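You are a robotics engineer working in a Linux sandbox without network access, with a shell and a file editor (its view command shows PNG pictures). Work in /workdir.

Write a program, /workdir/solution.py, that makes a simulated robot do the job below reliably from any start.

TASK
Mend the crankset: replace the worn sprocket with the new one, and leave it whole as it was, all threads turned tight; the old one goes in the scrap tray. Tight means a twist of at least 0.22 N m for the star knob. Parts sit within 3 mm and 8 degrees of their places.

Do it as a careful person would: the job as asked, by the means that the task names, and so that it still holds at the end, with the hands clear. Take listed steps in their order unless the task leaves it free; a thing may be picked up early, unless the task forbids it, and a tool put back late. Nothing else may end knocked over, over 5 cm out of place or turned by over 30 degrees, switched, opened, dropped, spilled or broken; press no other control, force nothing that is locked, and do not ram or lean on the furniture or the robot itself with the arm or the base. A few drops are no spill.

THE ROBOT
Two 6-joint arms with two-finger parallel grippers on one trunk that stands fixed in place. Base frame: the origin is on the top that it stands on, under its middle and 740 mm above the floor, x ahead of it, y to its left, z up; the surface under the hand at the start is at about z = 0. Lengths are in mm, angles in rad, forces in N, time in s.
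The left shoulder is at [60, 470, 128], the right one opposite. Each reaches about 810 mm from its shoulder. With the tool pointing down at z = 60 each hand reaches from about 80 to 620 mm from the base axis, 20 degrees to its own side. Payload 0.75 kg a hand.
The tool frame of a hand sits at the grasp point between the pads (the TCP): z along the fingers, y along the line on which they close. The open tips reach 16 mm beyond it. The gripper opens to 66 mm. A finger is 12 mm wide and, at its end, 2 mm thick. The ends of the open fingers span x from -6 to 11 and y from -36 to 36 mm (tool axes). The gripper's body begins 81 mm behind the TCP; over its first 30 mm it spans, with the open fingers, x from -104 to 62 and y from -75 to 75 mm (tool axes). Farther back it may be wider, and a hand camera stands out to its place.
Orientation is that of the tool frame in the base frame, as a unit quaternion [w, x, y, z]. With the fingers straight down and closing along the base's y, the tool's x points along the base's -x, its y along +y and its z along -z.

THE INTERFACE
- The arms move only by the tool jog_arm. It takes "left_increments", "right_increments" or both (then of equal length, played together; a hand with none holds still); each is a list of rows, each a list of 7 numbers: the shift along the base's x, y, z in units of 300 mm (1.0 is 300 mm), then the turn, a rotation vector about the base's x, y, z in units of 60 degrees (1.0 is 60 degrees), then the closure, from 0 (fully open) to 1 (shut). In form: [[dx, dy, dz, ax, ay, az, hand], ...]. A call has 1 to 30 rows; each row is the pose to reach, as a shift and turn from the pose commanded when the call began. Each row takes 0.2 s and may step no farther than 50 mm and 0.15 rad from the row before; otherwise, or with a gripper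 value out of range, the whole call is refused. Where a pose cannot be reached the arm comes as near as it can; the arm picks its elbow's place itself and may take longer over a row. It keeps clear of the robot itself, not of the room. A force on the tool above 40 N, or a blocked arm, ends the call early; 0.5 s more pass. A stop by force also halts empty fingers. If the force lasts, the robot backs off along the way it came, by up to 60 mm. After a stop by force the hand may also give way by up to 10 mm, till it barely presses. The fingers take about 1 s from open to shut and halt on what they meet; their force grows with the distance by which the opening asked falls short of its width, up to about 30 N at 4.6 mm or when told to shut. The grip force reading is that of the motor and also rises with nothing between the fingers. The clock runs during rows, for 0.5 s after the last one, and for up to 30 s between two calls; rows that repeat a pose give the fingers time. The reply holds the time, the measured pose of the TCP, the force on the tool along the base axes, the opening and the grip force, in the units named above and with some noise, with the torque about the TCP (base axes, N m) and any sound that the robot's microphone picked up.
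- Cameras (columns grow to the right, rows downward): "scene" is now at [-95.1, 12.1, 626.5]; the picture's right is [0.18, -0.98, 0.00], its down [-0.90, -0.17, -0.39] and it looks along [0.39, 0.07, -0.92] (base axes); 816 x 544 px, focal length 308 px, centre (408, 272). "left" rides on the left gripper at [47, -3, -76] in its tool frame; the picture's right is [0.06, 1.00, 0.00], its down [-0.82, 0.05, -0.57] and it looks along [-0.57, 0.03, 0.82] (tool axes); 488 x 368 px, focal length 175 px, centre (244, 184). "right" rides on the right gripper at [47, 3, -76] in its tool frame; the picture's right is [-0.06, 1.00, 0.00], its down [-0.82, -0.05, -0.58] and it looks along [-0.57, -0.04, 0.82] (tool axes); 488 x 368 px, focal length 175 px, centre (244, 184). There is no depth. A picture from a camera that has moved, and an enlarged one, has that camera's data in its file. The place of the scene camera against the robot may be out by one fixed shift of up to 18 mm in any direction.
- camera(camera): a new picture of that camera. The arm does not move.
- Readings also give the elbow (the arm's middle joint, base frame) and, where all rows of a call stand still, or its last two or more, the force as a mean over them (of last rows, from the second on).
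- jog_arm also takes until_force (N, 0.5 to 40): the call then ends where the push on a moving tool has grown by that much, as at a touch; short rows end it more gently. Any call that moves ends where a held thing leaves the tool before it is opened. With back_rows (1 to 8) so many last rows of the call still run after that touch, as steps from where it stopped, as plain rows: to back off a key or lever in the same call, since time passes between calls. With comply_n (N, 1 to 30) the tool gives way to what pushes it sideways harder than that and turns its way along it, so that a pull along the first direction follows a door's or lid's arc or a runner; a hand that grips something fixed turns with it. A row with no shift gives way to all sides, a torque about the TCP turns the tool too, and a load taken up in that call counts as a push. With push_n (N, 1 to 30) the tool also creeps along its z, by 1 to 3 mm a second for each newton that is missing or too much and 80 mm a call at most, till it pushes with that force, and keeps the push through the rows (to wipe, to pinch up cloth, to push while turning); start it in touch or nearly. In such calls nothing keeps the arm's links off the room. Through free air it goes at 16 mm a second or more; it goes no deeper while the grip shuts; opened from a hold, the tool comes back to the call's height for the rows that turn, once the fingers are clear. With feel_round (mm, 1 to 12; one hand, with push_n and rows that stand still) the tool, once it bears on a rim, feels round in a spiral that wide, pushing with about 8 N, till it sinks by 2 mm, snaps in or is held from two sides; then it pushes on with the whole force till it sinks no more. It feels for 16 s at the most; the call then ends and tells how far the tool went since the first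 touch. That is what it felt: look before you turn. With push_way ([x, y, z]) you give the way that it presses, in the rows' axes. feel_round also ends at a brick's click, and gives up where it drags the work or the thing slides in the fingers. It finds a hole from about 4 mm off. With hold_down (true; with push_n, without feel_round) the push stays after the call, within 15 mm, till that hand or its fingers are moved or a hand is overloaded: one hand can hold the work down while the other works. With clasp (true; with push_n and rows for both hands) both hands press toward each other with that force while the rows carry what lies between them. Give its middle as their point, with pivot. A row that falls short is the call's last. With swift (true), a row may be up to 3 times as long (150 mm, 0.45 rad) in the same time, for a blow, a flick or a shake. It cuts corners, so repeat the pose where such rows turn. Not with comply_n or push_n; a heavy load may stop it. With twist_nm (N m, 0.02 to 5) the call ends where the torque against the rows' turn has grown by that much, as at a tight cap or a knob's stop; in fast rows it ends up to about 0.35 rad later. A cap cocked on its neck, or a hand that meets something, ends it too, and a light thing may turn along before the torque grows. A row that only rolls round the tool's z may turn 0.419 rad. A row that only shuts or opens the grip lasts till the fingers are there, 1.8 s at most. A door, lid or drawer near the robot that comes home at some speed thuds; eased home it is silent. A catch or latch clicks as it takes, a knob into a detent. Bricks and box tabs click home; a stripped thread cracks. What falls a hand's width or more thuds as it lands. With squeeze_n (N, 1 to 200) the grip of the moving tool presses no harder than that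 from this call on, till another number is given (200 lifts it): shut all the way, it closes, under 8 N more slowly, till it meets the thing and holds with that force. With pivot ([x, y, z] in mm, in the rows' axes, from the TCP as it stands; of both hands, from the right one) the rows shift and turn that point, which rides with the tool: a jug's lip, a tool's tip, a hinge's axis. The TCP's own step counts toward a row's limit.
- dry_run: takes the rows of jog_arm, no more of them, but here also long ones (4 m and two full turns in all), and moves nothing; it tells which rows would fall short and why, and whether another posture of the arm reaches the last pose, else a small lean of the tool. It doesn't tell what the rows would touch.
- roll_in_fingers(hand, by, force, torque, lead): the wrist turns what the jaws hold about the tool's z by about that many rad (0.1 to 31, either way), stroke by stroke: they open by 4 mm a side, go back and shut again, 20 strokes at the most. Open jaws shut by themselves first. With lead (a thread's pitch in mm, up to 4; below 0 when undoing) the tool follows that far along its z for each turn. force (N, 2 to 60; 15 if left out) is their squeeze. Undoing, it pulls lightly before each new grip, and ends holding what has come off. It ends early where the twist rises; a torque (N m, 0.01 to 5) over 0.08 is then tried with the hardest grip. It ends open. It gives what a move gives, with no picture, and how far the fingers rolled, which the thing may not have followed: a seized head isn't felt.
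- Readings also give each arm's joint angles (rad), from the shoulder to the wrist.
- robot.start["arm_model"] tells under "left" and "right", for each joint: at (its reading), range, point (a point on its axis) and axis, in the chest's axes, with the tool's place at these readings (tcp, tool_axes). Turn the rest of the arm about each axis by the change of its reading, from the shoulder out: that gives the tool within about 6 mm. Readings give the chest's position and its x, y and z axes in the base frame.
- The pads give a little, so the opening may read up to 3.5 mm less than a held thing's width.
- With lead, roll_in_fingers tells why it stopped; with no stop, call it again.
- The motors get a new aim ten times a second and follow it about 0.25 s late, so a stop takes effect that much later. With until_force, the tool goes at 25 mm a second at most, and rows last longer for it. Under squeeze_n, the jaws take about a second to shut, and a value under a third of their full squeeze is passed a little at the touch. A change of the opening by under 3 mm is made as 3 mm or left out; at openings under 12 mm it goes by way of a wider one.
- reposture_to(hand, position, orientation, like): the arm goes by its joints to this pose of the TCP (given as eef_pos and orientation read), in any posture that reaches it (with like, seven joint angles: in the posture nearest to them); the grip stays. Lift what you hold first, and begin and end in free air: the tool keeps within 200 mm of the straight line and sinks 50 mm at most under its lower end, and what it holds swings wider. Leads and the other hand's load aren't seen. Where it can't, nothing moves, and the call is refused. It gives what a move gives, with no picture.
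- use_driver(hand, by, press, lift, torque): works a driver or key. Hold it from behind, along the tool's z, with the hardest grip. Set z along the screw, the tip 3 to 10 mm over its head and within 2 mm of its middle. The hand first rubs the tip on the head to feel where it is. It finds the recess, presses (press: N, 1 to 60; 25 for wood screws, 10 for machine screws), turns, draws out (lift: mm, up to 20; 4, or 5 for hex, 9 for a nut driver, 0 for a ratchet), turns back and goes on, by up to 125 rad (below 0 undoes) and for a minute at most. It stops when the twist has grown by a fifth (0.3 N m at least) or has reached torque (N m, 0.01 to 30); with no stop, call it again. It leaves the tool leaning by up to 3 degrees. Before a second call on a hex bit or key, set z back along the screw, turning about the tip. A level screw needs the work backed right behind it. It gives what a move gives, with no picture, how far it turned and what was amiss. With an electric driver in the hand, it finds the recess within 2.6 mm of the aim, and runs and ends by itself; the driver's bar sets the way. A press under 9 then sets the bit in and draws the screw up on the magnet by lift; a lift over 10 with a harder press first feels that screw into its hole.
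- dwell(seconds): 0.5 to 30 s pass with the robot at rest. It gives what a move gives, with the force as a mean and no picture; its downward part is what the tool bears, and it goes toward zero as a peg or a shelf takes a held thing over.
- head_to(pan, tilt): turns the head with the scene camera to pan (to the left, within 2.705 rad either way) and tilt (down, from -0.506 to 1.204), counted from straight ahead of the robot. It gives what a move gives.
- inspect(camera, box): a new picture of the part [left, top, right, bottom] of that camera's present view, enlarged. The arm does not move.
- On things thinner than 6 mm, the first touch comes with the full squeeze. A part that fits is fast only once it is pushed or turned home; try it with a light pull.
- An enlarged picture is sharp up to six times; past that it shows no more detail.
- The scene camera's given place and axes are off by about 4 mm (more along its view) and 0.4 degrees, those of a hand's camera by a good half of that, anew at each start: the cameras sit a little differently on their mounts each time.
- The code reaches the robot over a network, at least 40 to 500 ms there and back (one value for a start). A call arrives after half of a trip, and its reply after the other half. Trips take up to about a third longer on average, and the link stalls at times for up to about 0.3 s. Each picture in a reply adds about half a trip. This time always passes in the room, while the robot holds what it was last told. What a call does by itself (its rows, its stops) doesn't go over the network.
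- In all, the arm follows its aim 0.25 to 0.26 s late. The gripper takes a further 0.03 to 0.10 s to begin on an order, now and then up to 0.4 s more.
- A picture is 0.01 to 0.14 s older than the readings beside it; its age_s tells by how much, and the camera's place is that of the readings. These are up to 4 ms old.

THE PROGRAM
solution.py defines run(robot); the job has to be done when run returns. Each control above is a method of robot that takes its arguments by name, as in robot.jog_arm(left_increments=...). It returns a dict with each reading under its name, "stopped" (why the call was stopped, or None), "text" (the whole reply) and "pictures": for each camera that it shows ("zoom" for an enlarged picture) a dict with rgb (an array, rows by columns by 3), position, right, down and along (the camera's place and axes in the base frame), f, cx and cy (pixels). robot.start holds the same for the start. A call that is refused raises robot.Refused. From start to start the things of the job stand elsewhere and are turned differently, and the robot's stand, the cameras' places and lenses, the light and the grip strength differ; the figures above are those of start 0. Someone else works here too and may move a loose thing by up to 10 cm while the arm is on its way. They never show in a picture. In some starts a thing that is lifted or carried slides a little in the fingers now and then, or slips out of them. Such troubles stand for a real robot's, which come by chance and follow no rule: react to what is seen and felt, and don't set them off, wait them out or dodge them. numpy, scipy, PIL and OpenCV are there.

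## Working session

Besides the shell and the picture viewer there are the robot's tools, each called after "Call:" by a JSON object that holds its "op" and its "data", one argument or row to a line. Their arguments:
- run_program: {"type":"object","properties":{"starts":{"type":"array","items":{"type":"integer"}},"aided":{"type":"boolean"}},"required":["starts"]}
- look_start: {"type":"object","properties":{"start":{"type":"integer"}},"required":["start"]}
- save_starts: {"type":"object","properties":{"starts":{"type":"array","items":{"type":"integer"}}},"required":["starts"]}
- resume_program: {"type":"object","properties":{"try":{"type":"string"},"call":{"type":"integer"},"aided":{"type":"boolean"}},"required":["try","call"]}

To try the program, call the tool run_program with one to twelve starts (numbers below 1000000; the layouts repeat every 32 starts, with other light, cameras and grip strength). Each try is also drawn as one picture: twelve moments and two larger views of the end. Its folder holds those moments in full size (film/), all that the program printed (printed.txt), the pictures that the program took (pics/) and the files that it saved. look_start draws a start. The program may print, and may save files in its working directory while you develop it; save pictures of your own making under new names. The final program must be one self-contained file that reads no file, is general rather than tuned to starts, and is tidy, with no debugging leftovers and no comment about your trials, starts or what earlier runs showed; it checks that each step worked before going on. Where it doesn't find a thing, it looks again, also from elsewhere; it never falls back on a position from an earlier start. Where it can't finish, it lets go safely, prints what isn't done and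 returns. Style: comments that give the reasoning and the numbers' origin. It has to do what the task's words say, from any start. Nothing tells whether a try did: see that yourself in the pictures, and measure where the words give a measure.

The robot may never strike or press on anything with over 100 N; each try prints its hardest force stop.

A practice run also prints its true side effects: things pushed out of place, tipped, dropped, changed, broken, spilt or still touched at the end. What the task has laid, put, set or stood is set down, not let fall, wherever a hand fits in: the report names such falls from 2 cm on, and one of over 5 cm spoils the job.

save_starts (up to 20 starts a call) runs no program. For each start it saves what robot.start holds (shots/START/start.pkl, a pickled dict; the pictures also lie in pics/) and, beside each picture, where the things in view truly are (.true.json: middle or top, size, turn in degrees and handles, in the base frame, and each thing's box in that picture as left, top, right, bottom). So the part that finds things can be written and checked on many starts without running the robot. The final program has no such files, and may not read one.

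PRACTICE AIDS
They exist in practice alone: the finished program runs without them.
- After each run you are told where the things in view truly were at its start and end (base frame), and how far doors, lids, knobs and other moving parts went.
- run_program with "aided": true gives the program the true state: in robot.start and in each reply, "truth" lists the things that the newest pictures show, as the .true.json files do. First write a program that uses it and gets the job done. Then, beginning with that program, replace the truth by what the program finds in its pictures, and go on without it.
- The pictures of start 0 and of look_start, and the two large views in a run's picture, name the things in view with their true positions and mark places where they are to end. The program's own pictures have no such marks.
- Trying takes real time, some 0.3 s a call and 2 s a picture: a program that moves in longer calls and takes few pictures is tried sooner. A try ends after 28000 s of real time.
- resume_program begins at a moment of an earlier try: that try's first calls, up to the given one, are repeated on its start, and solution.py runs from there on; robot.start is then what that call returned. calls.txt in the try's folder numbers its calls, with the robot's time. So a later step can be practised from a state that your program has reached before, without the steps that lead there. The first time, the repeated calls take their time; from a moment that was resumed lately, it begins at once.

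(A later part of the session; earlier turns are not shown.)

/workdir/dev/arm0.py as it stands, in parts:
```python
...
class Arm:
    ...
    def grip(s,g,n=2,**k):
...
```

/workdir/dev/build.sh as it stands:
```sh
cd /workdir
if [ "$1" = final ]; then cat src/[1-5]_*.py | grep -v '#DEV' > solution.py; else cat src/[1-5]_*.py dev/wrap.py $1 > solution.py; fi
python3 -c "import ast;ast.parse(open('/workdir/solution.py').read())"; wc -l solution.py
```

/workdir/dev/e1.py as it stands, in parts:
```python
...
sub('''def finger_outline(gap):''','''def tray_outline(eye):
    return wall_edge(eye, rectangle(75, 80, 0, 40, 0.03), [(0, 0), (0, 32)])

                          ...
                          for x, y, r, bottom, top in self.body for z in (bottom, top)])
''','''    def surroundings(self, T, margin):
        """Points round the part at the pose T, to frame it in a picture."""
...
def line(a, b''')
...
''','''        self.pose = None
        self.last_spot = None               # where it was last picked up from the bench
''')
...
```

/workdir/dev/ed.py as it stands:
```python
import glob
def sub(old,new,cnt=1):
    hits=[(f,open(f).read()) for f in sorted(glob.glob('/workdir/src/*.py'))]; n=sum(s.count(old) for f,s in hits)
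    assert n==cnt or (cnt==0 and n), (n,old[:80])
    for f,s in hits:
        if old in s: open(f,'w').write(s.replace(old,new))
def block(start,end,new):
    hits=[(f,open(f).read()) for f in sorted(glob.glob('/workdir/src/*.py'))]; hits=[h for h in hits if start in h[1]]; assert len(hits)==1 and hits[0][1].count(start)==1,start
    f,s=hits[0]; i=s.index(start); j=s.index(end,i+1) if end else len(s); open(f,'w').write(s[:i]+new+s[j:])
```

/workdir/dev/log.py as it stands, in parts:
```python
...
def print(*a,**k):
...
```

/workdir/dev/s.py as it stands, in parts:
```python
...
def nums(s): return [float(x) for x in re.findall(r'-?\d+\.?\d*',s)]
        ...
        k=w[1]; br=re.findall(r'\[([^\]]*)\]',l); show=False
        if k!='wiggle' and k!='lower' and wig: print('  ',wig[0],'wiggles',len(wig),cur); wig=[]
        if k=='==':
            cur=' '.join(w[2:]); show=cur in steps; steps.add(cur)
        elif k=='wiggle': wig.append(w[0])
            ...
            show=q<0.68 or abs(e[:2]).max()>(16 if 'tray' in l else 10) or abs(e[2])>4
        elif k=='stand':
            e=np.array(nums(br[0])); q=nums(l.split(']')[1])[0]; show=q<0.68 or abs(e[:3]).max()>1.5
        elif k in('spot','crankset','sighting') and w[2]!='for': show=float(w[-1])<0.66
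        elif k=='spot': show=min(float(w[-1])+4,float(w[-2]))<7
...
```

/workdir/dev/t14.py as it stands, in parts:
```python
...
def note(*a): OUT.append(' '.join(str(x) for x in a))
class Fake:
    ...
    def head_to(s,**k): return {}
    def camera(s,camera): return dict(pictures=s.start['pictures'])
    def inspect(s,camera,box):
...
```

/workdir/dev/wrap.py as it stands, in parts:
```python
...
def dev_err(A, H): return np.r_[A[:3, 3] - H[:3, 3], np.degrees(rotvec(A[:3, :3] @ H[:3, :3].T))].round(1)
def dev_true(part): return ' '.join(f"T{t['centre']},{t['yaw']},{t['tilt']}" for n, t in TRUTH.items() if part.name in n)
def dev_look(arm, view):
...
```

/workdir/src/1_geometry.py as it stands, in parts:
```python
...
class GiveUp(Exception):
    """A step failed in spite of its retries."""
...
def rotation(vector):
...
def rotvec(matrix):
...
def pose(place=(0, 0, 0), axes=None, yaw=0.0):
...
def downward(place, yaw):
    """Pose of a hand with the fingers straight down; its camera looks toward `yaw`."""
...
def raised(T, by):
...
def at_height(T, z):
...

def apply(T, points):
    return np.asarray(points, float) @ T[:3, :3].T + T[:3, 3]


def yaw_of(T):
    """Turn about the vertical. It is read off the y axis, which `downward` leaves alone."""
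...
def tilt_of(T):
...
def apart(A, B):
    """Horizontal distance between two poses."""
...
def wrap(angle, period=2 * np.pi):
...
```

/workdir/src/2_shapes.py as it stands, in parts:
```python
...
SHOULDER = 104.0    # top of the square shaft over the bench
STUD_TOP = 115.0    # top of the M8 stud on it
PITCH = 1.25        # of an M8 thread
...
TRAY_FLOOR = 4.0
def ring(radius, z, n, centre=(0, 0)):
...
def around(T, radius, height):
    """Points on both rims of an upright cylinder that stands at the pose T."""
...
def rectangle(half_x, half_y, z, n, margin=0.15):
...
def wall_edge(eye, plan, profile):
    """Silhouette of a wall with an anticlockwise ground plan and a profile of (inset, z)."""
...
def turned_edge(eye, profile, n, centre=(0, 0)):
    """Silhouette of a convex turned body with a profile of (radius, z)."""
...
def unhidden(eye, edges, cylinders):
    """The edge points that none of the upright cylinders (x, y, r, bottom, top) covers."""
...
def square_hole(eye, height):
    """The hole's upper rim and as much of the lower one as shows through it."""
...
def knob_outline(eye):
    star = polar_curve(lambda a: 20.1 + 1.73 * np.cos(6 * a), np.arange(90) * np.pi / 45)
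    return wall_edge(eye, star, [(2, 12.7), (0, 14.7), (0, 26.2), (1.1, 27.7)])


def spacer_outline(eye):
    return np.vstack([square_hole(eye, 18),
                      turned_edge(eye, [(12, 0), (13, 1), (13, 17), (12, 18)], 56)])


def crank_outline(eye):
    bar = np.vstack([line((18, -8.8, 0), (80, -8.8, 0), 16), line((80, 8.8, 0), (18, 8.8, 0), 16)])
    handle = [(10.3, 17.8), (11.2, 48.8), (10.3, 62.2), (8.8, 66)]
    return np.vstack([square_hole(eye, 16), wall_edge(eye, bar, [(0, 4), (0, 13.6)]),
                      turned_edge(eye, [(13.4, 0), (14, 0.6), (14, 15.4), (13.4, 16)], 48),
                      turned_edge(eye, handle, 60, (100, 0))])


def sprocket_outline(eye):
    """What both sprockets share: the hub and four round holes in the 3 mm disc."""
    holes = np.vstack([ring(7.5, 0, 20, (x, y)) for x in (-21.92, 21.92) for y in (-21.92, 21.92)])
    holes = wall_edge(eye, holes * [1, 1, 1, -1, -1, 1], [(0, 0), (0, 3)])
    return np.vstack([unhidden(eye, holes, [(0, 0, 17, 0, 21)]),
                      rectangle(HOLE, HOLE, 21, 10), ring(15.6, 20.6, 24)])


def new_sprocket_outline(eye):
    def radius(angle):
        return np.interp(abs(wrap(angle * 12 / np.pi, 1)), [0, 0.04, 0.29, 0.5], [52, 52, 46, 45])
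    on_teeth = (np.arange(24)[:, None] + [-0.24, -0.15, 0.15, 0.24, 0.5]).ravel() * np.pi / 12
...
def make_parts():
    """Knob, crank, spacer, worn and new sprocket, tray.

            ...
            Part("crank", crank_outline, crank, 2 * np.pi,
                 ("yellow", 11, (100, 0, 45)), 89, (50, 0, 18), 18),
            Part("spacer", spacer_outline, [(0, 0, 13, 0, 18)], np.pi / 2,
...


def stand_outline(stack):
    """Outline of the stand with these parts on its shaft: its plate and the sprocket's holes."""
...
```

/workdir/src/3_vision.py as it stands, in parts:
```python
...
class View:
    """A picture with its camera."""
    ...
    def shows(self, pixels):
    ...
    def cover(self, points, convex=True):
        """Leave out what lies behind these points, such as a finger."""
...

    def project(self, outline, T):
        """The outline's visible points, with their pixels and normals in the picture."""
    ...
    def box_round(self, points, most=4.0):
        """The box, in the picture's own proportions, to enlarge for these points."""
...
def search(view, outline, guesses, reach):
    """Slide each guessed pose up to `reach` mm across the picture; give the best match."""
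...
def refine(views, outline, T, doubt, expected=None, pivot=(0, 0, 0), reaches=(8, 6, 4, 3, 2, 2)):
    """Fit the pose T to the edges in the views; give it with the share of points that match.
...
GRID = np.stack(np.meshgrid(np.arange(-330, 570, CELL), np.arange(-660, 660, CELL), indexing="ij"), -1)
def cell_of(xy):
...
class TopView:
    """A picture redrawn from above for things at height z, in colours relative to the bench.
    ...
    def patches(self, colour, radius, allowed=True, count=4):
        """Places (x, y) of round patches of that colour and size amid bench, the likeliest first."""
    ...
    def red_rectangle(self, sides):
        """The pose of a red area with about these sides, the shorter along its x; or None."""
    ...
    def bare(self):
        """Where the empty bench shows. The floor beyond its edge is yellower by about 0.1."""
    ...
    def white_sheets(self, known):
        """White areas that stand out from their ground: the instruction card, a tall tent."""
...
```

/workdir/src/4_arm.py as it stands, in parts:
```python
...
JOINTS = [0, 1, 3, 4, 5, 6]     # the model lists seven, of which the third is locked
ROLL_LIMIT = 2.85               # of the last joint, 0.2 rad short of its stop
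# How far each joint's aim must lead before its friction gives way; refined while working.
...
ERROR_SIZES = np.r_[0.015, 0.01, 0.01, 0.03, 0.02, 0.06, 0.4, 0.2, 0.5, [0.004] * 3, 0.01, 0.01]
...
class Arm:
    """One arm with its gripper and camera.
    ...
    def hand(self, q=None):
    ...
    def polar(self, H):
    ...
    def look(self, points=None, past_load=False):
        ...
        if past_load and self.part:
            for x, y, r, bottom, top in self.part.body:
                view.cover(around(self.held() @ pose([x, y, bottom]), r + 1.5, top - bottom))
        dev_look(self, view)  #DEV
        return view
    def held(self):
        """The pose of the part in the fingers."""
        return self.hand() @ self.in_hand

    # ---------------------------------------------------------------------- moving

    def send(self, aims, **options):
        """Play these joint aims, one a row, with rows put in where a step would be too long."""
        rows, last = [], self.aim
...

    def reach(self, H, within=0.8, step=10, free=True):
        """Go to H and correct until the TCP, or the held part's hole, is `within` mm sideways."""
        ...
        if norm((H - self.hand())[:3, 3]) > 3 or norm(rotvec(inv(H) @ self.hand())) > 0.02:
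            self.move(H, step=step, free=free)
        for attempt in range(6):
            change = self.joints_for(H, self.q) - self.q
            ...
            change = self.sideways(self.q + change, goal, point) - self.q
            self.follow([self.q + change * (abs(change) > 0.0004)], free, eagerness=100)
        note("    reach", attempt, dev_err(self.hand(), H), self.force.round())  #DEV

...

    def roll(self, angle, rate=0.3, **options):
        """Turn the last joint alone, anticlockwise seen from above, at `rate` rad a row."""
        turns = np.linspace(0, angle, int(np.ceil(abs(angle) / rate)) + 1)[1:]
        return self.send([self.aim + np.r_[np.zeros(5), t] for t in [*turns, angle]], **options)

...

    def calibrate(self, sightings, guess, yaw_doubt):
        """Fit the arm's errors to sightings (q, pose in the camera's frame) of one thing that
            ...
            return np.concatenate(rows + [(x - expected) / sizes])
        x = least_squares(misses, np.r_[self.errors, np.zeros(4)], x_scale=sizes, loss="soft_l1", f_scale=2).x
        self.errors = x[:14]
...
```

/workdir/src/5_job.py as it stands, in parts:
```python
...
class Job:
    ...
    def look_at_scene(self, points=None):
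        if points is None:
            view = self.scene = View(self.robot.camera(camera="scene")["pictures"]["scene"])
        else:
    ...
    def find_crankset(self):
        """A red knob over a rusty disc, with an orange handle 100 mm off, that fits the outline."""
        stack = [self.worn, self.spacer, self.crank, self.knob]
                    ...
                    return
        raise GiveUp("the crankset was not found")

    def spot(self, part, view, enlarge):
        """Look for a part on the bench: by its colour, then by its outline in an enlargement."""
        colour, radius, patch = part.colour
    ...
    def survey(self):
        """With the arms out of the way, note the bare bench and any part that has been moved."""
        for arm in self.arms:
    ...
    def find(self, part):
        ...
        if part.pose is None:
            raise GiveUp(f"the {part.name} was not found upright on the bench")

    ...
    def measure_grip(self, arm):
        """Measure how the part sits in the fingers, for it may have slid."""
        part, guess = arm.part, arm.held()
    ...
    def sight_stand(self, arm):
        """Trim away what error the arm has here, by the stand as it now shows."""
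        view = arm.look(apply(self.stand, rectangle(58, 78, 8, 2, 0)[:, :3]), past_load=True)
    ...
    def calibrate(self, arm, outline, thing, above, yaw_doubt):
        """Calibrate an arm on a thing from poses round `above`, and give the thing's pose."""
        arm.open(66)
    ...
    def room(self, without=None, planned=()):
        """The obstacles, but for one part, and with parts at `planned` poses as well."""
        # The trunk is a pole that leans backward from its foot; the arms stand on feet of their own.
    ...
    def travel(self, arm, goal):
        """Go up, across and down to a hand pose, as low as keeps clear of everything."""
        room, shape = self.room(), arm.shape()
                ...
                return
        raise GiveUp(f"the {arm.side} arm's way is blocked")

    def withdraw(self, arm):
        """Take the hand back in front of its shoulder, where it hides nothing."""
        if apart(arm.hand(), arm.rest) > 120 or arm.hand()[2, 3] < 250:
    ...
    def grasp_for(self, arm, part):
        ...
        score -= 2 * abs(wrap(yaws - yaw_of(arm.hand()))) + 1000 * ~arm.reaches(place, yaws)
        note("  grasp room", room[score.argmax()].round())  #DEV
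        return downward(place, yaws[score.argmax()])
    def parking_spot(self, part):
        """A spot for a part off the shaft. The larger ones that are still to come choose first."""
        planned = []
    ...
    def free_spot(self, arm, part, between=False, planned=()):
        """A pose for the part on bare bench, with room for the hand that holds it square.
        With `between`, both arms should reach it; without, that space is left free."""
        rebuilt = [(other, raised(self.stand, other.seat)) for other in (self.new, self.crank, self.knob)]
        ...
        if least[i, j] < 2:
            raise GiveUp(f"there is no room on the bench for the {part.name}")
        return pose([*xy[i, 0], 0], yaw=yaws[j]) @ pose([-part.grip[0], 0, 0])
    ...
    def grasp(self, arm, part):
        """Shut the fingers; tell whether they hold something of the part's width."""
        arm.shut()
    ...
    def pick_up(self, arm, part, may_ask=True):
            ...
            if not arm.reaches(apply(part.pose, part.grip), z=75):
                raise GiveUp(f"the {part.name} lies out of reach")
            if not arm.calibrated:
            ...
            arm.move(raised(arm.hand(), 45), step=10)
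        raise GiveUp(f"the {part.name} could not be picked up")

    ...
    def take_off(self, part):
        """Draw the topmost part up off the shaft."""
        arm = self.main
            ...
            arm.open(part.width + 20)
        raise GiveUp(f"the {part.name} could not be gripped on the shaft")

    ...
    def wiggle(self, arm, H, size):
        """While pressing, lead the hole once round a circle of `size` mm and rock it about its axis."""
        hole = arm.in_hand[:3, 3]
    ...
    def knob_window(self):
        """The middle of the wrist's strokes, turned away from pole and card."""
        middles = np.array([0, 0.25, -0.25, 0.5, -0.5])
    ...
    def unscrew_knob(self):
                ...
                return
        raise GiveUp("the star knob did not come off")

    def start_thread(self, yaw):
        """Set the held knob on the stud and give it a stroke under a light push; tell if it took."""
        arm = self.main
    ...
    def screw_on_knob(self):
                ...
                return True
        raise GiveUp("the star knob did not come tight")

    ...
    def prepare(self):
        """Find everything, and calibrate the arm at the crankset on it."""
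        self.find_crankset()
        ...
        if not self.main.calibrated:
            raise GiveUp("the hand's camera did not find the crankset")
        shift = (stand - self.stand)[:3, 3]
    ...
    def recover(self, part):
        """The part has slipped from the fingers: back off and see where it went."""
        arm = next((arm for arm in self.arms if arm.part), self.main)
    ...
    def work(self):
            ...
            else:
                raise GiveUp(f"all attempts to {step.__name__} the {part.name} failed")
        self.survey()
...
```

```bash
cd /workdir/dev && python3 show.py 12_9 5 12_5 358 12_3 256 12_0 313 317 12_2 256
```

```text
(no output)
```

View /workdir/dev/m.png

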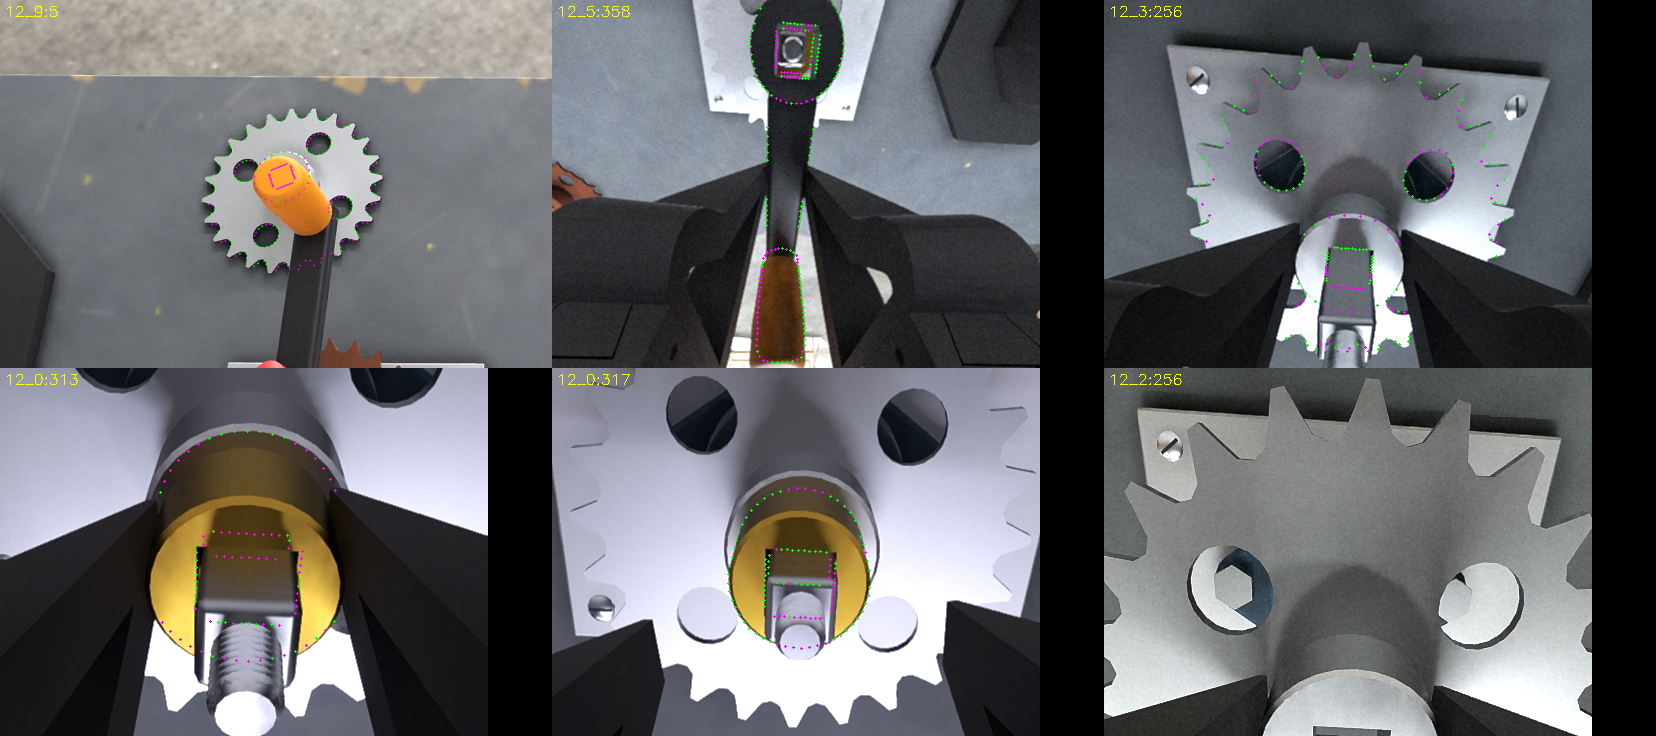

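```bash
cd /workdir && cat > dev/e2.py <<'E'
import sys; sys.path.insert(0,'/workdir/dev')
from ed import *
# ---- shapes
sub('20.1 + 1.73 * np.cos','19.9 + 1.71 * np.cos')
sub('''    return np.vstack([square_hole(eye, 18),
                      turned_edge(eye, [(12, 0), (13, 1), (13, 17), (12, 18)], 56)])''','''    return np.vstack([square_hole(eye, 18),
                      turned_edge(eye, [(12, 0), (13.05, 1), (13.05, 17), (12, 18)], 56)])''')
sub('line((18, -8.8, 0), (80, -8.8, 0), 16), line((80, 8.8, 0), (18, 8.8, 0), 16)','line((18, -8.7, 0), (80, -8.7, 0), 16), line((80, 8.7, 0), (18, 8.7, 0), 16)')
sub('[(13.4, 0), (14, 0.6), (14, 15.4), (13.4, 16)]','[(13.2, 0), (13.8, 0.6), (13.8, 15.4), (13.2, 16)]')
sub('turned_edge(eye, handle, 60, (100, 0))','turned_edge(eye, handle, 60, (99.2, 0))')
sub('ring(7.5, 0, 20, (x, y)) for x in (-21.92, 21.92) for y in (-21.92, 21.92)','ring(7.55, 0, 20, (x, y)) for x in (-22.1, 22.1) for y in (-22.1, 22.1)')
sub('ring(15.6, 20.6, 24)','ring(15.7, 20.6, 24)')
sub('''        return np.interp(abs(wrap(angle * 12 / np.pi, 1)), [0, 0.04, 0.29, 0.5], [52, 52, 46, 45])''','''        from_tip = abs(wrap(angle * 12 / np.pi, 1))     # in pitches; there are 24 teeth
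        return np.interp(from_tip, [0, 0.04, 0.29, 0.5], [52.5, 52.5, 46.4, 45.4])''')
sub('''    return wall_edge(eye, rectangle(75, 80, 0, 40, 0.03), [(0, 0), (0, 32)])''','''    """As seen from above its floor: the rim and the floor's edge."""
    return np.vstack([rectangle(75, 80, 32, 40, 0.05), rectangle(70, 75, TRAY_FLOOR, 15, 0.05)])''')
sub('89, (50, 0, 18), 18)','89, (50, 0, 19), 18)')
sub('''def stand_outline(stack):''','''def outline_on_shaft(part, z):
    """A part's outline at height z on the shaft, without what the shaft hides."""
    shaft = [(0, 0, 6.2, 0, SHOULDER - z), (0, 0, 4.2, 0, STUD_TOP - z)]
    return lambda eye: unhidden(eye, part.outline(eye), shaft)


def stand_outline(stack):''')
sub('''    def surroundings(self, T, margin):''','''    def turns(self, T, sweep=2 * np.pi):
        """The pose T turned in steps over the sweep, as far as that makes it look different."""
        step = 1.6 / max(norm(self.body[:, :2], axis=1) / 2 + self.body[:, 2])     # 1.6 mm at its rim
        n = round(min(sweep, self.period) / step / 2)
        return [T @ pose(yaw=k * step) for k in range(-n, n + 1)]

    def surroundings(self, T, margin):''')
sub("self.last_spot = None               # where it was last picked up from the bench","self.spot = None                    # a free place for it on the bench")
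# ---- vision
sub('''    def project(self, outline, T):''','''    def hide(self, part, T):
        for x, y, r, bottom, top in part.body:
            self.cover(around(T @ pose([x, y, bottom]), r + 1.5, top - bottom))

    def project(self, outline, T):''')
sub('''            for x, y, r, bottom, top in self.part.body:
                view.cover(around(self.held() @ pose([x, y, bottom]), r + 1.5, top - bottom))
''','''            view.hide(self.part, self.held())
''')
# ---- arm
block('    def calibrate(self, sightings','        x = least_squares','''    def calibrate(self, sightings, guess, size):
        """Fit the arm's errors to sightings (q, pose in the camera's frame) of a thing of about
        that size which lies level on the bench, and give that thing's pose."""
        expected = np.r_[np.zeros(6), self.errors[6:9], np.zeros(9)]
        sizes = np.r_[ERROR_SIZES, 15, 15, 1, 1.8 / size]
        middle = pose([0, 0, 0.65 * size])

        def thing(x):
            return pose(x[14:17]) @ guess @ pose(yaw=x[17])

        def misses(x):
            rows = []
            for q, seen in sightings:       # their own scatter is 0.25 mm
                miss = inv(thing(x) @ middle) @ self.camera(q, x) @ seen @ middle
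                rows += [miss[:3, 3] / 0.25, size * rotvec(miss) / 0.25]
            return np.concatenate(rows + [(x - expected) / sizes])
''')
open('/workdir/src/5_job.py','w').write(open('/workdir/dev/job_new.py').read())
E
cat > dev/job_new.py <<'E'
# ------------------------------------------------------------------------------- bench

GOOD = 0.52     # share of matching edge points from which a fit is believed; wrong ones stay under 0.4


class Bench:
    """Where the things are, how they are found, and how the hands get about among them."""

    def __init__(self, robot):
        self.robot = robot
        self.parts = make_parts()
        self.knob, self.crank, self.spacer, self.worn, self.new, self.tray = self.parts
        self.arms = [Arm(robot, side) for side in ("left", "right")]
        self.main, self.helper = self.arms  # the arm at the crankset, and the other one
        self.stand = None                   # the pose of the stand, which is screwed to the bench
        self.scene = None                   # the latest picture of the scene camera
        self.scene_shift = np.zeros(3)      # of that camera against the main arm
        self.bare = None                    # maps of the empty bench and of the instruction card
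        self.card = np.zeros(GRID.shape[:2], bool)

    def stack(self):
        return [part for part in self.parts if part.place == "shaft"]

    def seated(self, part):
        part.place, part.pose = "shaft", raised(self.stand, part.seat)

    def other(self, arm):
        return self.helper if arm is self.main else self.main

    # -------------------------------------------------------------- finding things

    def look_at_scene(self, points=None):
        if points is None:
            view = self.scene = View(self.robot.camera(camera="scene")["pictures"]["scene"])
        else:
            box = self.scene.box_round(points)
            view = View(self.robot.inspect(camera="scene", box=box)["pictures"]["zoom"])
        view.pose[:3, 3] += self.scene_shift
        dev_look(None, view)  #DEV
        return view

    def find_crankset(self):
        """A red knob over a rusty disc, with an orange handle 100 mm off, that fits the outline."""
        stack = [self.worn, self.spacer, self.crank, self.knob]

        def outline(eye):
            crank, knob = [part.outline(eye - [0, 0, part.seat]) + [0, 0, part.seat, 0, 0, 0]
                           for part in (self.crank, self.knob)]
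            return np.vstack([stand_outline(stack)(eye), crank[crank[:, 0] > 30], knob[::2]])
        for pan in (0.0, 0.4, -0.4):
            self.robot.head_to(pan=pan, tilt=1.2)
            scene = self.look_at_scene()
            knobs, handles, discs = [TopView(scene, part.seat + part.colour[2][2]).patches(*part.colour[:2])
                                     for part in (self.knob, self.crank, self.worn)]
            trios = [(norm(k - d) + abs(norm(h - d) - 100), *(k + d) / 2, *(h - d))
                     for k in knobs for h in handles for d in discs]
            for _, x, y, dx, dy in sorted(trios)[:2]:
                guess = pose([x, y, 0], yaw=np.arctan2(dy, dx))
                view = self.look_at_scene(around(guess, 100, 130))
                T = search(view, outline, self.crank.turns(guess, 0.6), 30)
                T, quality = refine([view], outline, T, [20, 20, 20, 0.003, 0.003, 0.1])
                note("crankset", T[:3, 3], np.degrees(yaw_of(T)).round(1), round(quality, 2))  #DEV
                if quality > GOOD:
                    self.scene_shift[2] -= T[2, 3]
                    self.stand = level(T)
                    for part in stack:
                        self.seated(part)
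                    return
        raise GiveUp("the crankset was not found")

    def spot(self, part, view, enlarge):
        """Look for a part on the bench: by its colour, then by its outline in an enlargement."""
        colour, radius, patch = part.colour
        if part is self.tray:
            found = TopView(view, patch[2]).red_rectangle((158, 168))   # its walls add to its size
            part.pose = part.pose if found is None else found
            return
        known = [apply(other.pose, other.colour[2])[:2] for other in self.parts
                 if other is not part and other.pose is not None and other.colour[0] == colour]
        for x, y in TopView(view, patch[2]).patches(colour, radius, ~self.card):
            if any(norm(place - [x, y]) < 15 for place in known):
                continue
            close = enlarge(around(pose([x, y, 0]), radius + patch[0] + 25, 30))
            for other in self.stack():
                close.hide(other, other.pose)
            guesses = [T @ pose([-patch[0], 0, 0]) for T in part.turns(pose([x, y, 0]))]
            T = search(close, part.outline, guesses, 20)
            T, quality = refine([close], part.outline, T, [20, 20, 5, 0.01, 0.01, 0.1], level(T))
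            note("spot", part.name, T[:3, 3], np.degrees(yaw_of(T)).round(), round(quality, 2))  #DEV
            if quality > GOOD and abs(T[2, 3]) < 15:
                part.place, part.pose = "bench", level(T)
                return

    def still_there(self, part, view):
        colour, radius, patch = part.colour
        x, y, z = apply(part.pose, patch)
        return any(norm(found - [x, y]) < 15
                   for found in TopView(view, z).patches(colour, radius, ~self.card))

    def survey(self):
        """With the arms out of the way, note the bare bench and any part that has been moved."""
        for arm in self.arms:
            self.withdraw(arm)
        scene = self.look_at_scene()
        for part in self.parts:
            if part.place == "bench":
                if part.pose is None or part is self.tray or not self.still_there(part, scene):
                    self.spot(part, scene, self.look_at_scene)
        if self.new.pose is not None and not self.card.any():
            # The steel of the stand and of the new sprocket may gleam as white as the card.
            steel = [norm(GRID - T[:2, 3], axis=2) < r for T, r in ((self.stand, 100), (self.new.pose, 65))]
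            self.card = TopView(scene, 0).white_sheets(np.any(steel, axis=0))
        self.bare = TopView(scene, 0, blur=1.5).bare()

    def find(self, part):
        """Find a part anew: with the scene camera, then with the hand's from several sides."""
        part.place, part.pose = "bench", None
        self.survey()
        if part.pose is None:
            for pan in (0.5, -0.5, 0.0):
                self.robot.head_to(pan=pan, tilt=1.2)
                if part.pose is None:
                    self.spot(part, self.look_at_scene(), self.look_at_scene)
        arm = self.main
        for yaw in np.arange(6) * np.pi / 3:
            H = self.stand @ pose(yaw=yaw) @ downward([60, 0, 230], 0)
            if part.pose is None and arm.reaches(H[:2, 3], yaw_of(H), 230):
                if self.room().clearance(arm.shape(66), H[:2, 3], yaw_of(H), 230) > 10:
                    arm.open(66)
                    self.travel(arm, H)
                    self.spot(part, arm.look(), arm.look)
        if part.pose is None:
            raise GiveUp(f"the {part.name} was not found upright on the bench")

    def locate(self, arm, part, reach=20):
        """Measure a part on the bench from close above, where the arm's own error cancels."""
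        view = arm.look(part.surroundings(part.pose, reach), past_load=True)
        guesses = part.turns(part.pose, 0.4 if part in (self.crank, self.tray) else np.pi)
        T = search(view, part.outline, guesses, reach)
        T, quality = refine([view], part.outline, T, [20, 20, 3, 0.015, 0.015, 0.1],
                            at_height(T, part.pose[2, 3]))
        note("  locate", part.name, T[:3, 3], dev_err(T, part.pose), round(quality, 2), dev_true(part))  #DEV
        if quality > GOOD:
            part.pose = T
        return quality > GOOD

    def find_on_shaft(self, part):
        """Look for a part at any height on the shaft, from over it; tell whether it is there."""
        arm, heights, fits = self.main, np.arange(part.seat, STUD_TOP, 8), []
        self.travel(arm, self.stand @ downward([part.grip[0], 0, 168], 0))
        view = arm.look(np.vstack([part.surroundings(raised(self.stand, z), 8) for z in heights]))
        for z in heights:
            guess, outline = raised(self.stand, z), outline_on_shaft(part, z)
            T = search(view, outline, part.turns(guess, np.pi / 2 if z > SHOULDER - 8 else 0.1), 5)
            lean = 0.1 if part is self.crank else 0.02      # its handle's weight cants it
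            fits.append(refine([view], outline, T, [2, 2, 6, lean, lean, 1], guess))
        T, quality = max(fits, key=lambda fit: fit[1] * (apart(fit[0], self.stand) < 4))
        note("  shaft", part.name, dev_err(T, raised(self.stand, part.seat)), round(quality, 2), dev_true(part))  #DEV
        if quality > GOOD and apart(T, self.stand) < 4:
            part.place, part.pose = "shaft", T
            return True
        return False

    def measure_grip(self, arm):
        """Measure how the part sits in the fingers, for it may have slid."""
        part, guess = arm.part, arm.held()
        view = arm.look(part.surroundings(guess, 9))
        guesses = part.turns(guess, np.pi if part is self.knob else 0.1)
        if part is self.crank:              # it may tip between the pads
            guesses = [arm.hand() @ pose(axes=rotation([0, a, 0])) @ arm.in_hand
                       for a in np.linspace(-0.32, 0.32, 17)]
        outline = outline_on_shaft(part, guess[2, 3]) if apart(guess, self.stand) < 5 else part.outline
        T = search(view, outline, guesses, 8)
        lean = 0.01 if part in (self.knob, self.spacer) else 0.1
        T, quality = refine([view], outline, T, [3, 3, 3, lean, lean, 1], guess, part.grip * [1, 1, 0.6])
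        note("  grip", part.name, dev_err(T, guess), (inv(arm.hand()) @ T)[:3, 3], round(quality, 2), arm.gap, dev_true(part))  #DEV
        if quality > GOOD:
            arm.in_hand = inv(arm.hand()) @ T

    def sight_stand(self, arm):
        """Trim away what error the arm has here, by the stand as it now shows."""
        view = arm.look(apply(self.stand, rectangle(58, 78, 8, 2, 0)[:, :3]), past_load=True)
        T, quality = refine([view], stand_outline(self.stack()), self.stand, [1, 1, 1, 0.005, 0.005, 0.005],
                            pivot=(0, 0, 130), reaches=(10, 7, 5, 3, 2, 2))
        note("  stand", dev_err(T @ pose([0, 0, 104]), self.stand @ pose([0, 0, 104])), round(quality, 2))  #DEV
        if quality > GOOD:
            arm.trim = self.stand @ inv(T) @ arm.trim

    def calibrate(self, arm, outline, thing, size, above):
        """Calibrate an arm on a thing from poses round `above`, and give the thing's pose."""
        rise = min(60, arm.ceiling(above[:2, 3]) - above[2, 3] - 20)
        inward = (arm.shoulder - above[:3, 3]) * [1, 1, 0]
        inward *= 30 / norm(inward)
        arm.open(66)
        self.travel(arm, raised(above, rise))
        arm.find_aim()
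        sightings, guess, camera_seated = [], thing, False
        for shift, yaw in (((0, 0, rise), 0), ((0, 0, 15), 0.7), (inward + [0, 0, 25], -0.7), (0, 0)):
            place, yaws = above[:3, 3] + shift, yaw_of(above) + np.linspace(yaw, 0, 5)
            clear = self.room().clearance(arm.shape(), place[:2], yaws, place[2] + 10) > 8
            arm.move(downward(place, [*yaws[clear & arm.reaches(place, yaws, 0)], yaws[-1]][0]))
            camera_seated = camera_seated or arm.seat_camera()
            view = arm.look(around(thing, 105, 0))
            turns = [0] if sightings else np.linspace(-0.15, 0.15, 7)
            T = search(view, outline, [thing @ pose(yaw=a) for a in turns], 15 if sightings else 45)
            T, quality = refine([view], outline, T, [20, 20, 20, 0.1, 0.1, 0.1], reaches=(10, 8, 6, 4, 3, 2, 2))
            note("sighting", round(quality, 2))  #DEV
            if quality > GOOD:
                sightings.append((arm.q, inv(view.pose) @ T))
                thing = arm.calibrate(sightings, guess, size)
        arm.calibrated = len(sightings) >= 3
        return thing

    # -------------------------------------------------------------------- planning

    def room(self, without=None, planned=()):
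        """The obstacles, but for one part, and with parts at `planned` poses as well."""
        # The trunk is a pole that leans backward from its foot; the arms have feet of their own.
        cylinders = [(0, 0, 56, 12), (0, 0, 34, 230)] + [(x, 0, 34, 700) for x in (-40, -80, -120, -160)]
        for x, y, _ in (arm.shoulder for arm in self.arms):
            cylinders += [(x, y, 105, 30), (x, y, 65, 200), (x - 140, y, 60, 90)]
        bodies = [(self.stand, [(x, y, 30, 0, 11) for x in (-28, 0, 28) for y in (-48, -16, 16, 48)]),
                  (self.stand, [(0, 0, 48, 0, 36), (0, 0, 9, 0, STUD_TOP)])]
        bodies += [(part.pose, part.body) for part in self.parts
                   if part is not without and part.place != "hand" and part.pose is not None]
        bodies += [(T, part.body) for part, T in planned]
        for T, body in bodies:
            for x, y, r, _, top in body:
                x, y, top = apply(T, (x, y, top))
                cylinders.append((x, y, r, top))
        return Room(cylinders, self.card)

    def travel(self, arm, goal):
        """Go up, across and down to a hand pose, as low as keeps clear of everything."""
        room, shape = self.room(), arm.shape()

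        def clearance(poses):
            places = np.array([H[:3, 3] for H in poses])
            yaws = np.array([yaw_of(H) for H in poses])
            return room.clearance(shape, places[:, :2], yaws, places[:, 2] - 5).min()

        def over(H, z):
            return at_height(H, min(z, arm.ceiling(H[:2, 3])))
        for higher in (0, 60):
            start, ways = arm.hand(), []
            # A detour close by the shoulder leads round the card, which stands farther out.
            bearing = -1.25 * np.sign(arm.shoulder[1])
            roll = (arm.polar(start)[3] + arm.polar(goal)[3]) / 2
            detour = pose(arm.shoulder, yaw=bearing) @ downward([230, 0, 0], roll)
            # An end may lie close to the card or the pole; the way need not be clearer than that.
            enough = min(12, clearance([over(start, 200), over(goal, 200)]) - 4)
            lowest = max(start[2, 3], goal[2, 3]) + higher
            for z in np.arange(lowest, max(lowest, 325) + 1, 12):
                for stops in ([start, goal], [start, detour, goal]):
                    corners = [over(H, z) for H in stops]
                    poses = [H for a, b in zip(corners, corners[1:]) for H in arm.path(a, b, 12)]
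                    ways.append((min(clearance(poses), enough), corners))
                if max(way[0] for way in ways) >= enough:
                    break
            corners = max(ways, key=lambda way: way[0])[1]
            note("  travel", goal[:3, 3].round(), np.degrees(yaw_of(goal)).round(), "z", corners[0][2, 3].round(), len(corners), round(max(way[0] for way in ways)), round(enough))  #DEV
            if arm.move(*corners, goal):
                return
        raise GiveUp(f"the {arm.side} arm's way is blocked")

    def withdraw(self, arm):
        """Take the hand back in front of its shoulder, where it hides nothing."""
        if apart(arm.hand(), arm.rest) > 120 or arm.hand()[2, 3] < 250:
            roll = np.clip(arm.polar(arm.hand())[3], -ROLL_LIMIT, ROLL_LIMIT)
            self.travel(arm, downward(arm.rest[:3, 3], roll))
        if arm.calibrated and not arm.aim_known and not arm.part:
            arm.find_aim()

    def grasp_for(self, arm, part):
        """The hand's pose on a part on the bench. Round parts allow any turn: take a roomy one."""
        place = apply(part.pose, part.grip)
        yaws = yaw_of(part.pose) + np.arange(1 if part is self.crank else 24) * np.pi / 12
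        room = self.room(without=part).clearance(arm.shape(part.width + 20), place[:2], yaws, place[2])
        score = np.minimum(room, 20) - 4 * abs(wrap(yaws - yaw_of(part.pose), part.period))
        score -= 2 * abs(wrap(yaws - yaw_of(arm.hand()))) + 1000 * ~arm.reaches(place, yaws, 0)
        note("  grasp room", room[score.argmax()].round())  #DEV
        return downward(place, yaws[score.argmax()])

    def parking_spot(self, part):
        """A spot for a part off the shaft. The larger ones that are still to come choose first."""
        planned = []
        for other in (self.worn, self.crank, self.knob, self.spacer):
            if other is part or other.place == "shaft":
                planned.append((other, self.free_spot(self.main, other, other is self.worn, planned)))
        return dict(planned)[part]

    def free_spot(self, arm, part, between=False, planned=()):
        """A pose for the part on bare bench, with room for the hand that holds it square.
        With `between`, both arms should reach it; without, that space is left free."""
        rebuilt = [(other, raised(self.stand, other.seat)) for other in (self.new, self.crank, self.knob)]
        room = self.room(part, [*rebuilt, *planned])
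        xy = GRID[::3, ::3].reshape(-1, 2)
        xy = xy[arm.reaches(xy, z=140) & self.bare[cell_of(xy)] & (abs(xy[:, 1]) < abs(arm.shoulder[1]))][:, None]
        yaws = np.arange(12) * np.pi / 6
        load = [(x - part.grip[0], y, r, -part.grip[2]) for x, y, r, _, _ in part.body]
        gap = room.clearance(arm.shape(part.width + 20) + load, xy, yaws, part.grip[2])
        margin = Room([], ~self.bare).clearance(load, xy, yaws, part.grip[2])
        least = np.minimum(gap, margin + 4)
        score = 4 * np.minimum(least, 12) + np.minimum(least, 28) - 3 * abs(wrap(yaws - yaw_of(self.stand)))
        stretch = norm(xy - arm.shoulder[:2], axis=2)
        score -= 0.1 * norm(xy - self.stand[:2, 3], axis=2) + 0.25 * np.maximum(225 - stretch, 0)
        shared = self.other(arm).reaches(xy, z=150)
        score += 45 * shared if between else -0.2 * np.maximum(150 - abs(xy[..., 1]), 0)
        score -= 1000 * ~(arm.reaches(xy, yaws + 0.3) & arm.reaches(xy, yaws - 0.3))
        i, j = np.unravel_index(score.argmax(), score.shape)
        note("spot for", part.name, xy[i, 0], np.degrees(yaws[j]).round(), gap[i, j].round(), margin[i, j].round())  #DEV
        if least[i, j] < 2:
            raise GiveUp(f"there is no room on the bench for the {part.name}")
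        return pose([*xy[i, 0], 0], yaw=yaws[j]) @ pose([-part.grip[0], 0, 0])


# --------------------------------------------------------------------------------- job

STROKE = 2 * np.pi / 3      # one turn of the wrist on the knob: two of its six lobes
STROKES = 18                # the knob has 7.5 mm of the stud's thread in it when tight
KNOB_OPENING = 54.0         # 5 mm a side clear of the knob's lobes
TIGHT = 0.38                # the 0.22 N m asked, plus five times the noise of the twist reading


class Job(Bench):
    """The handling of the parts, and the order of the work."""

    def __init__(self, robot):
        super().__init__(robot)
        self.engaged = STROKES              # how many strokes the knob is into its thread
        self.steps = [(self.remove, part) for part in (self.knob, self.crank, self.spacer, self.worn)]
        self.steps += [(self.fit, part) for part in (self.new, self.spacer, self.crank, self.knob)]
        self.steps += [(self.scrap, self.worn)]

    # --------------------------------------------------------- to and from the bench

    def grasp(self, arm, part):
        """Shut the fingers; tell whether they hold something of the part's width."""
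        arm.shut()
        note("  shut", part.name, arm.gap, arm.force.round())  #DEV
        if not part.fills(arm.gap):
            return False
        arm.part, arm.in_hand, part.place = part, inv(arm.hand()) @ part.pose, "hand"
        arm.in_hand[1, 3] -= apply(arm.in_hand, part.grip)[1]       # the fingers centre it
        return True

    def release(self, arm, place):
        part = arm.part
        arm.move(arm.hand(), free=False)    # ease off first, or the hand springs down
        part.place, part.pose = place, arm.held()
        arm.open(part.width + 16)
        arm.rise(45)

    def pick_up(self, arm, part, alone=False):
        """Take a part from the bench. If it is too far, the other arm first lays it nearer."""
        for _ in range(7):
            if not arm.reaches(apply(part.pose, part.grip), z=80 if alone else 115):
                if alone:
                    raise GiveUp(f"the {part.name} lies out of reach")
                self.survey()
                spot = self.free_spot(self.other(arm), part, between=True)
                self.pick_up(self.other(arm), part, alone=True)
                self.park(self.other(arm), spot)
                self.survey()
                continue
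            if not arm.calibrated:
                above = at_height(self.grasp_for(arm, part), 80)
                part.pose = self.calibrate(arm, part.outline, part.pose, 30, above)
            elif not arm.aim_known:
                self.withdraw(arm)
            H = self.grasp_for(arm, part)
            arm.closure = 1 - (part.width + 20) / 66
            self.travel(arm, raised(H, 50))
            if not (arm.calibrated and self.locate(arm, part)):
                self.find(part)
                continue
            goal = downward(apply(part.pose, part.grip), yaw_of(part.pose if part is self.crank else H))
            if apart(goal, H) > 15:
                continue
            arm.reach(raised(goal, 28), within=1.5)
            arm.reach(goal, step=6, free=False)
            if self.grasp(arm, part):
                part.spot = pose([*part.pose[:2, 3], 0], yaw=yaw_of(goal))
                arm.rise(25, step=6)
                return
            arm.open(part.width + 20)
            arm.rise(45)
        raise GiveUp(f"the {part.name} could not be picked up")

    def set_down(self, arm, spot, place):
        """Lower the held part onto a spot till it bears, and let go unless it bore too early."""
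        part = arm.part

        def on_spot():
            turn = 0 if part is self.crank else yaw_of(arm.held()) - yaw_of(arm.hand())
            return spot @ pose(yaw=turn) @ inv(arm.in_hand)
        self.travel(arm, raised(on_spot(), 25))
        self.measure_grip(arm)
        arm.reach(raised(on_spot(), 7), within=2, step=6, free=False)
        arm.lower(raised(on_spot(), -1 if part is self.crank else -6))     # the crank would tip
        if arm.held()[2, 3] > spot[2, 3] + 10:
            note("EARLY", arm.held()[:3, 3])  #DEV
            arm.rise(30)
            return False
        self.release(arm, place)
        part.pose = raised(level(part.pose), spot[2, 3])
        self.locate(arm, part)
        return True

    def park(self, arm, spot):
        for _ in range(3):
            if self.set_down(arm, spot, "bench"):
                return
            self.survey()
            spot = self.free_spot(arm, arm.part, between=arm.part is self.worn)
        raise GiveUp(f"the {arm.part.name} could not be set down")

    # --------------------------------------------------------- off and onto the shaft

    def take_off(self, part):
        """Draw the topmost part up off the shaft."""
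        if part is self.knob:
            return self.unscrew_knob()
        arm = self.main
        H = self.stand @ downward(part.grip + [0, 0, part.pose[2, 3]], 0)
        for _ in range(3):
            arm.closure = 1 - (part.width + 20) / 66
            self.travel(arm, at_height(H, 160))
            self.sight_stand(arm)
            arm.reach(raised(H, 25), within=1.5)
            arm.reach(H, within=0.5, step=6, free=False)
            if self.grasp(arm, part):
                return arm.move(at_height(H, STUD_TOP + 14 + part.grip[2]), step=4, free=False)
            arm.open(part.width + 20)
        raise GiveUp(f"the {part.name} could not be gripped on the shaft")

    def lined_up(self, z, yaw=0.0):
        """The hand's pose that holds its part in line with the shaft, the underside at height z."""
        arm = self.main
        turn = yaw_of(arm.held()) - yaw_of(arm.hand()) + yaw
        if arm.part is not self.knob:       # the hole is square
            turn -= wrap(turn, arm.part.period)
        return self.stand @ pose([0, 0, z], yaw=turn) @ inv(arm.in_hand)

    def bring_over_stud(self, yaw=0.0):
        """Hold the part just over the stud and measure it there; tell if it is still well held."""
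        arm = self.main
        self.travel(arm, self.lined_up(STUD_TOP + 22, yaw))
        self.measure_grip(arm)
        if not arm.holds_well():
            return False
        arm.reach(self.lined_up(STUD_TOP + 6, yaw), within=1.2)
        if arm.part is not self.new:        # a sprocket hides the stand
            self.sight_stand(arm)
        self.measure_grip(arm)
        return True

    def wiggle(self, H, size):
        """While pressing, lead the hole once round a circle of `size` mm and rock it about its axis."""
        arm, path = self.main, []
        hole, base = arm.in_hand[:3, 3], arm.joints_for(at_height(H, arm.hand()[2, 3] - 2), arm.q)
        for a in np.arange(11) * np.pi / 5:
            aside = apply(H, hole)[:2] + size * np.array([np.cos(a), np.sin(a)])
            path.append(arm.sideways(base + LAST_JOINT * 0.035 * size * np.sin(2.5 * a), aside, hole))
        arm.follow(path + [base], free=False)
        note("    wiggle", size, dev_err(arm.hand(), H), arm.force.round())  #DEV

    def put_on(self, part):
        """Slide the held part down the square shaft; if it gets to its seat, let go and say so."""
        arm = self.main
        for _ in range(2):
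            if not self.bring_over_stud():
                break
            arm.reach(self.lined_up(STUD_TOP + 3), within=0.8)
            arm.reach(self.lined_up(SHOULDER + 2.5), within=0.3, step=3, free=False)
            sizes = [0.5, 0.9, 1.3, 1.8, 2.4]
            while not arm.lower(self.lined_up(SHOULDER - 6)) and sizes:
                self.wiggle(self.lined_up(SHOULDER), sizes.pop(0))
            if part is self.crank:          # it may have tipped in the fingers and stayed on top
                self.measure_grip(arm)
            if arm.held()[2, 3] < SHOULDER - 2:
                for _ in range(3):
                    if not arm.lower(self.lined_up(part.seat + 2), push=6):
                        self.wiggle(self.lined_up(part.seat), 0.7)
                arm.lower(self.lined_up(part.seat - (1 if part is self.crank else 3)))
                self.measure_grip(arm)
                note("  seated", arm.held()[2, 3] - part.seat)  #DEV
                if arm.held()[2, 3] < part.seat + 4:
                    self.release(arm, "shaft")
                    return True
            note("AGAIN", part.name)  #DEV
            arm.rise(STUD_TOP + 14 - arm.held()[2, 3], step=4)
        return False

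    # ------------------------------------------------------------------------ knob

    def knob_window(self):
        """The middle of the wrist's strokes, turned away from pole and card."""
        middles = np.array([0, 0.25, -0.25, 0.5, -0.5])
        yaws = yaw_of(self.stand) + middles[:, None] + np.linspace(-0.5, 0.5, 9) * STROKE
        xy = self.stand[:2, 3]
        room = self.room(without=self.knob).clearance(self.main.shape(KNOB_OPENING), xy, yaws, 180)
        return middles[(np.minimum(room, 20) - 1000 * ~self.main.reaches(xy, yaws)).min(1).argmax()]

    def on_knob(self, yaw):
        """The hand's pose on the knob, which stands the higher the less of its thread is engaged."""
        rise = np.clip(STROKES - self.engaged, 0, STROKES) * PITCH * STROKE / (2 * np.pi)
        return self.stand @ downward(self.knob.grip + [0, 0, self.knob.seat + rise], yaw)

    def regrip_knob(self, yaw):
        """Open, turn the wrist back to where a stroke begins, and shut again."""
        arm, H = self.main, self.on_knob(yaw)
        if arm.closure == 1:
            arm.open(KNOB_OPENING)
            arm.roll(wrap(yaw_of(H) - yaw_of(arm.hand())), 0.38)
        if apart(arm.hand(), H) > 1.3 or abs(arm.hand()[2, 3] - H[2, 3]) > 2:
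            arm.reach(H, within=0.8, step=6)
        arm.shut()
        if not self.knob.fills(arm.gap):
            raise Lost

    def comes_up(self):
        """Pull on the knob with about 12 N. If the thread holds it, ease off again."""
        arm = self.main
        aim, z = arm.aim, arm.hand()[2, 3]
        arm.rise(4, step=2)
        note("    pull", (arm.hand()[2, 3] - z).round(1), arm.force.round())  #DEV
        if arm.hand()[2, 3] - z > 2:
            return True
        arm.send([aim])
        return False

    def unscrew_knob(self):
        arm, knob = self.main, self.knob
        yaw = self.knob_window() - STROKE / 2
        arm.closure = 1 - KNOB_OPENING / 66
        self.travel(arm, raised(self.on_knob(yaw), 45))
        arm.reach(raised(self.on_knob(yaw), 28), within=1.5)
        while self.engaged > -STROKES:
            self.regrip_knob(yaw)
            arm.roll(STROKE)
            self.engaged -= 1
            note("  undo", self.engaged, arm.gap, dev_err(arm.hand(), self.on_knob(yaw))[:5], arm.force.round(), arm.twist)  #DEV
            # Once it may be free it is not let go before a pull has shown that it still holds.
            if self.engaged < 6 and self.comes_up():
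                self.engaged, knob.pose = 0, pose(arm.hand()[:3, 3] - knob.grip)
                if not self.grasp(arm, knob):
                    raise Lost
                return arm.rise(16, step=4)
        raise GiveUp("the star knob did not come off")

    def start_thread(self, yaw):
        """Set the held knob on the stud and give it a stroke under a light push; tell if it took."""
        arm = self.main
        for _ in range(4):
            if not self.bring_over_stud(yaw):
                break
            arm.reach(self.lined_up(STUD_TOP + 2.5, yaw), within=0.3, step=3, free=False)
            arm.lower(self.lined_up(self.knob.seat, yaw))
            self.wiggle(self.lined_up(STUD_TOP, yaw), 0.8)
            base, hole = arm.joints_for(raised(arm.hand(), -2), arm.q), arm.in_hand[:3, 3]
            arm.follow([arm.sideways(base - a * LAST_JOINT, self.stand[:2, 3], hole)
                        for a in np.linspace(0, STROKE, 17)], free=False)
            note("  started", arm.held()[:3, 3] - self.stand[:3, 3], arm.force.round(), arm.twist)  #DEV
            if not self.comes_up():
                self.engaged = 1
                self.seated(self.knob)
                return True
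            note("AGAIN knob")  #DEV
            arm.rise(15, step=4)
        return False

    def screw_on_knob(self):
        """Screw the held knob on and tighten it; tell whether it is on."""
        arm, yaw = self.main, self.knob_window() + STROKE / 2
        if not self.start_thread(yaw):
            return False
        running, twist = [], 0              # readings of mere friction; the most twist beyond it
        while twist < TIGHT:
            if self.engaged > 2 * STROKES:
                raise GiveUp("the star knob did not come tight")
            self.regrip_knob(yaw)
            turned = 0
            while turned < STROKE - 0.01 and twist < TIGHT:
                # On its seat the twist grows by up to 6 N m per rad, so near it the steps are small.
                step = STROKE if self.engaged < STROKES - 2 else STROKE / 21 if twist < 0.12 else 0.03
                arm.roll(-step)
                turned += step
                if step == STROKE:
                    running.append(arm.twist)
                twist = max(twist, arm.twist - min(np.median(running), 0.3))
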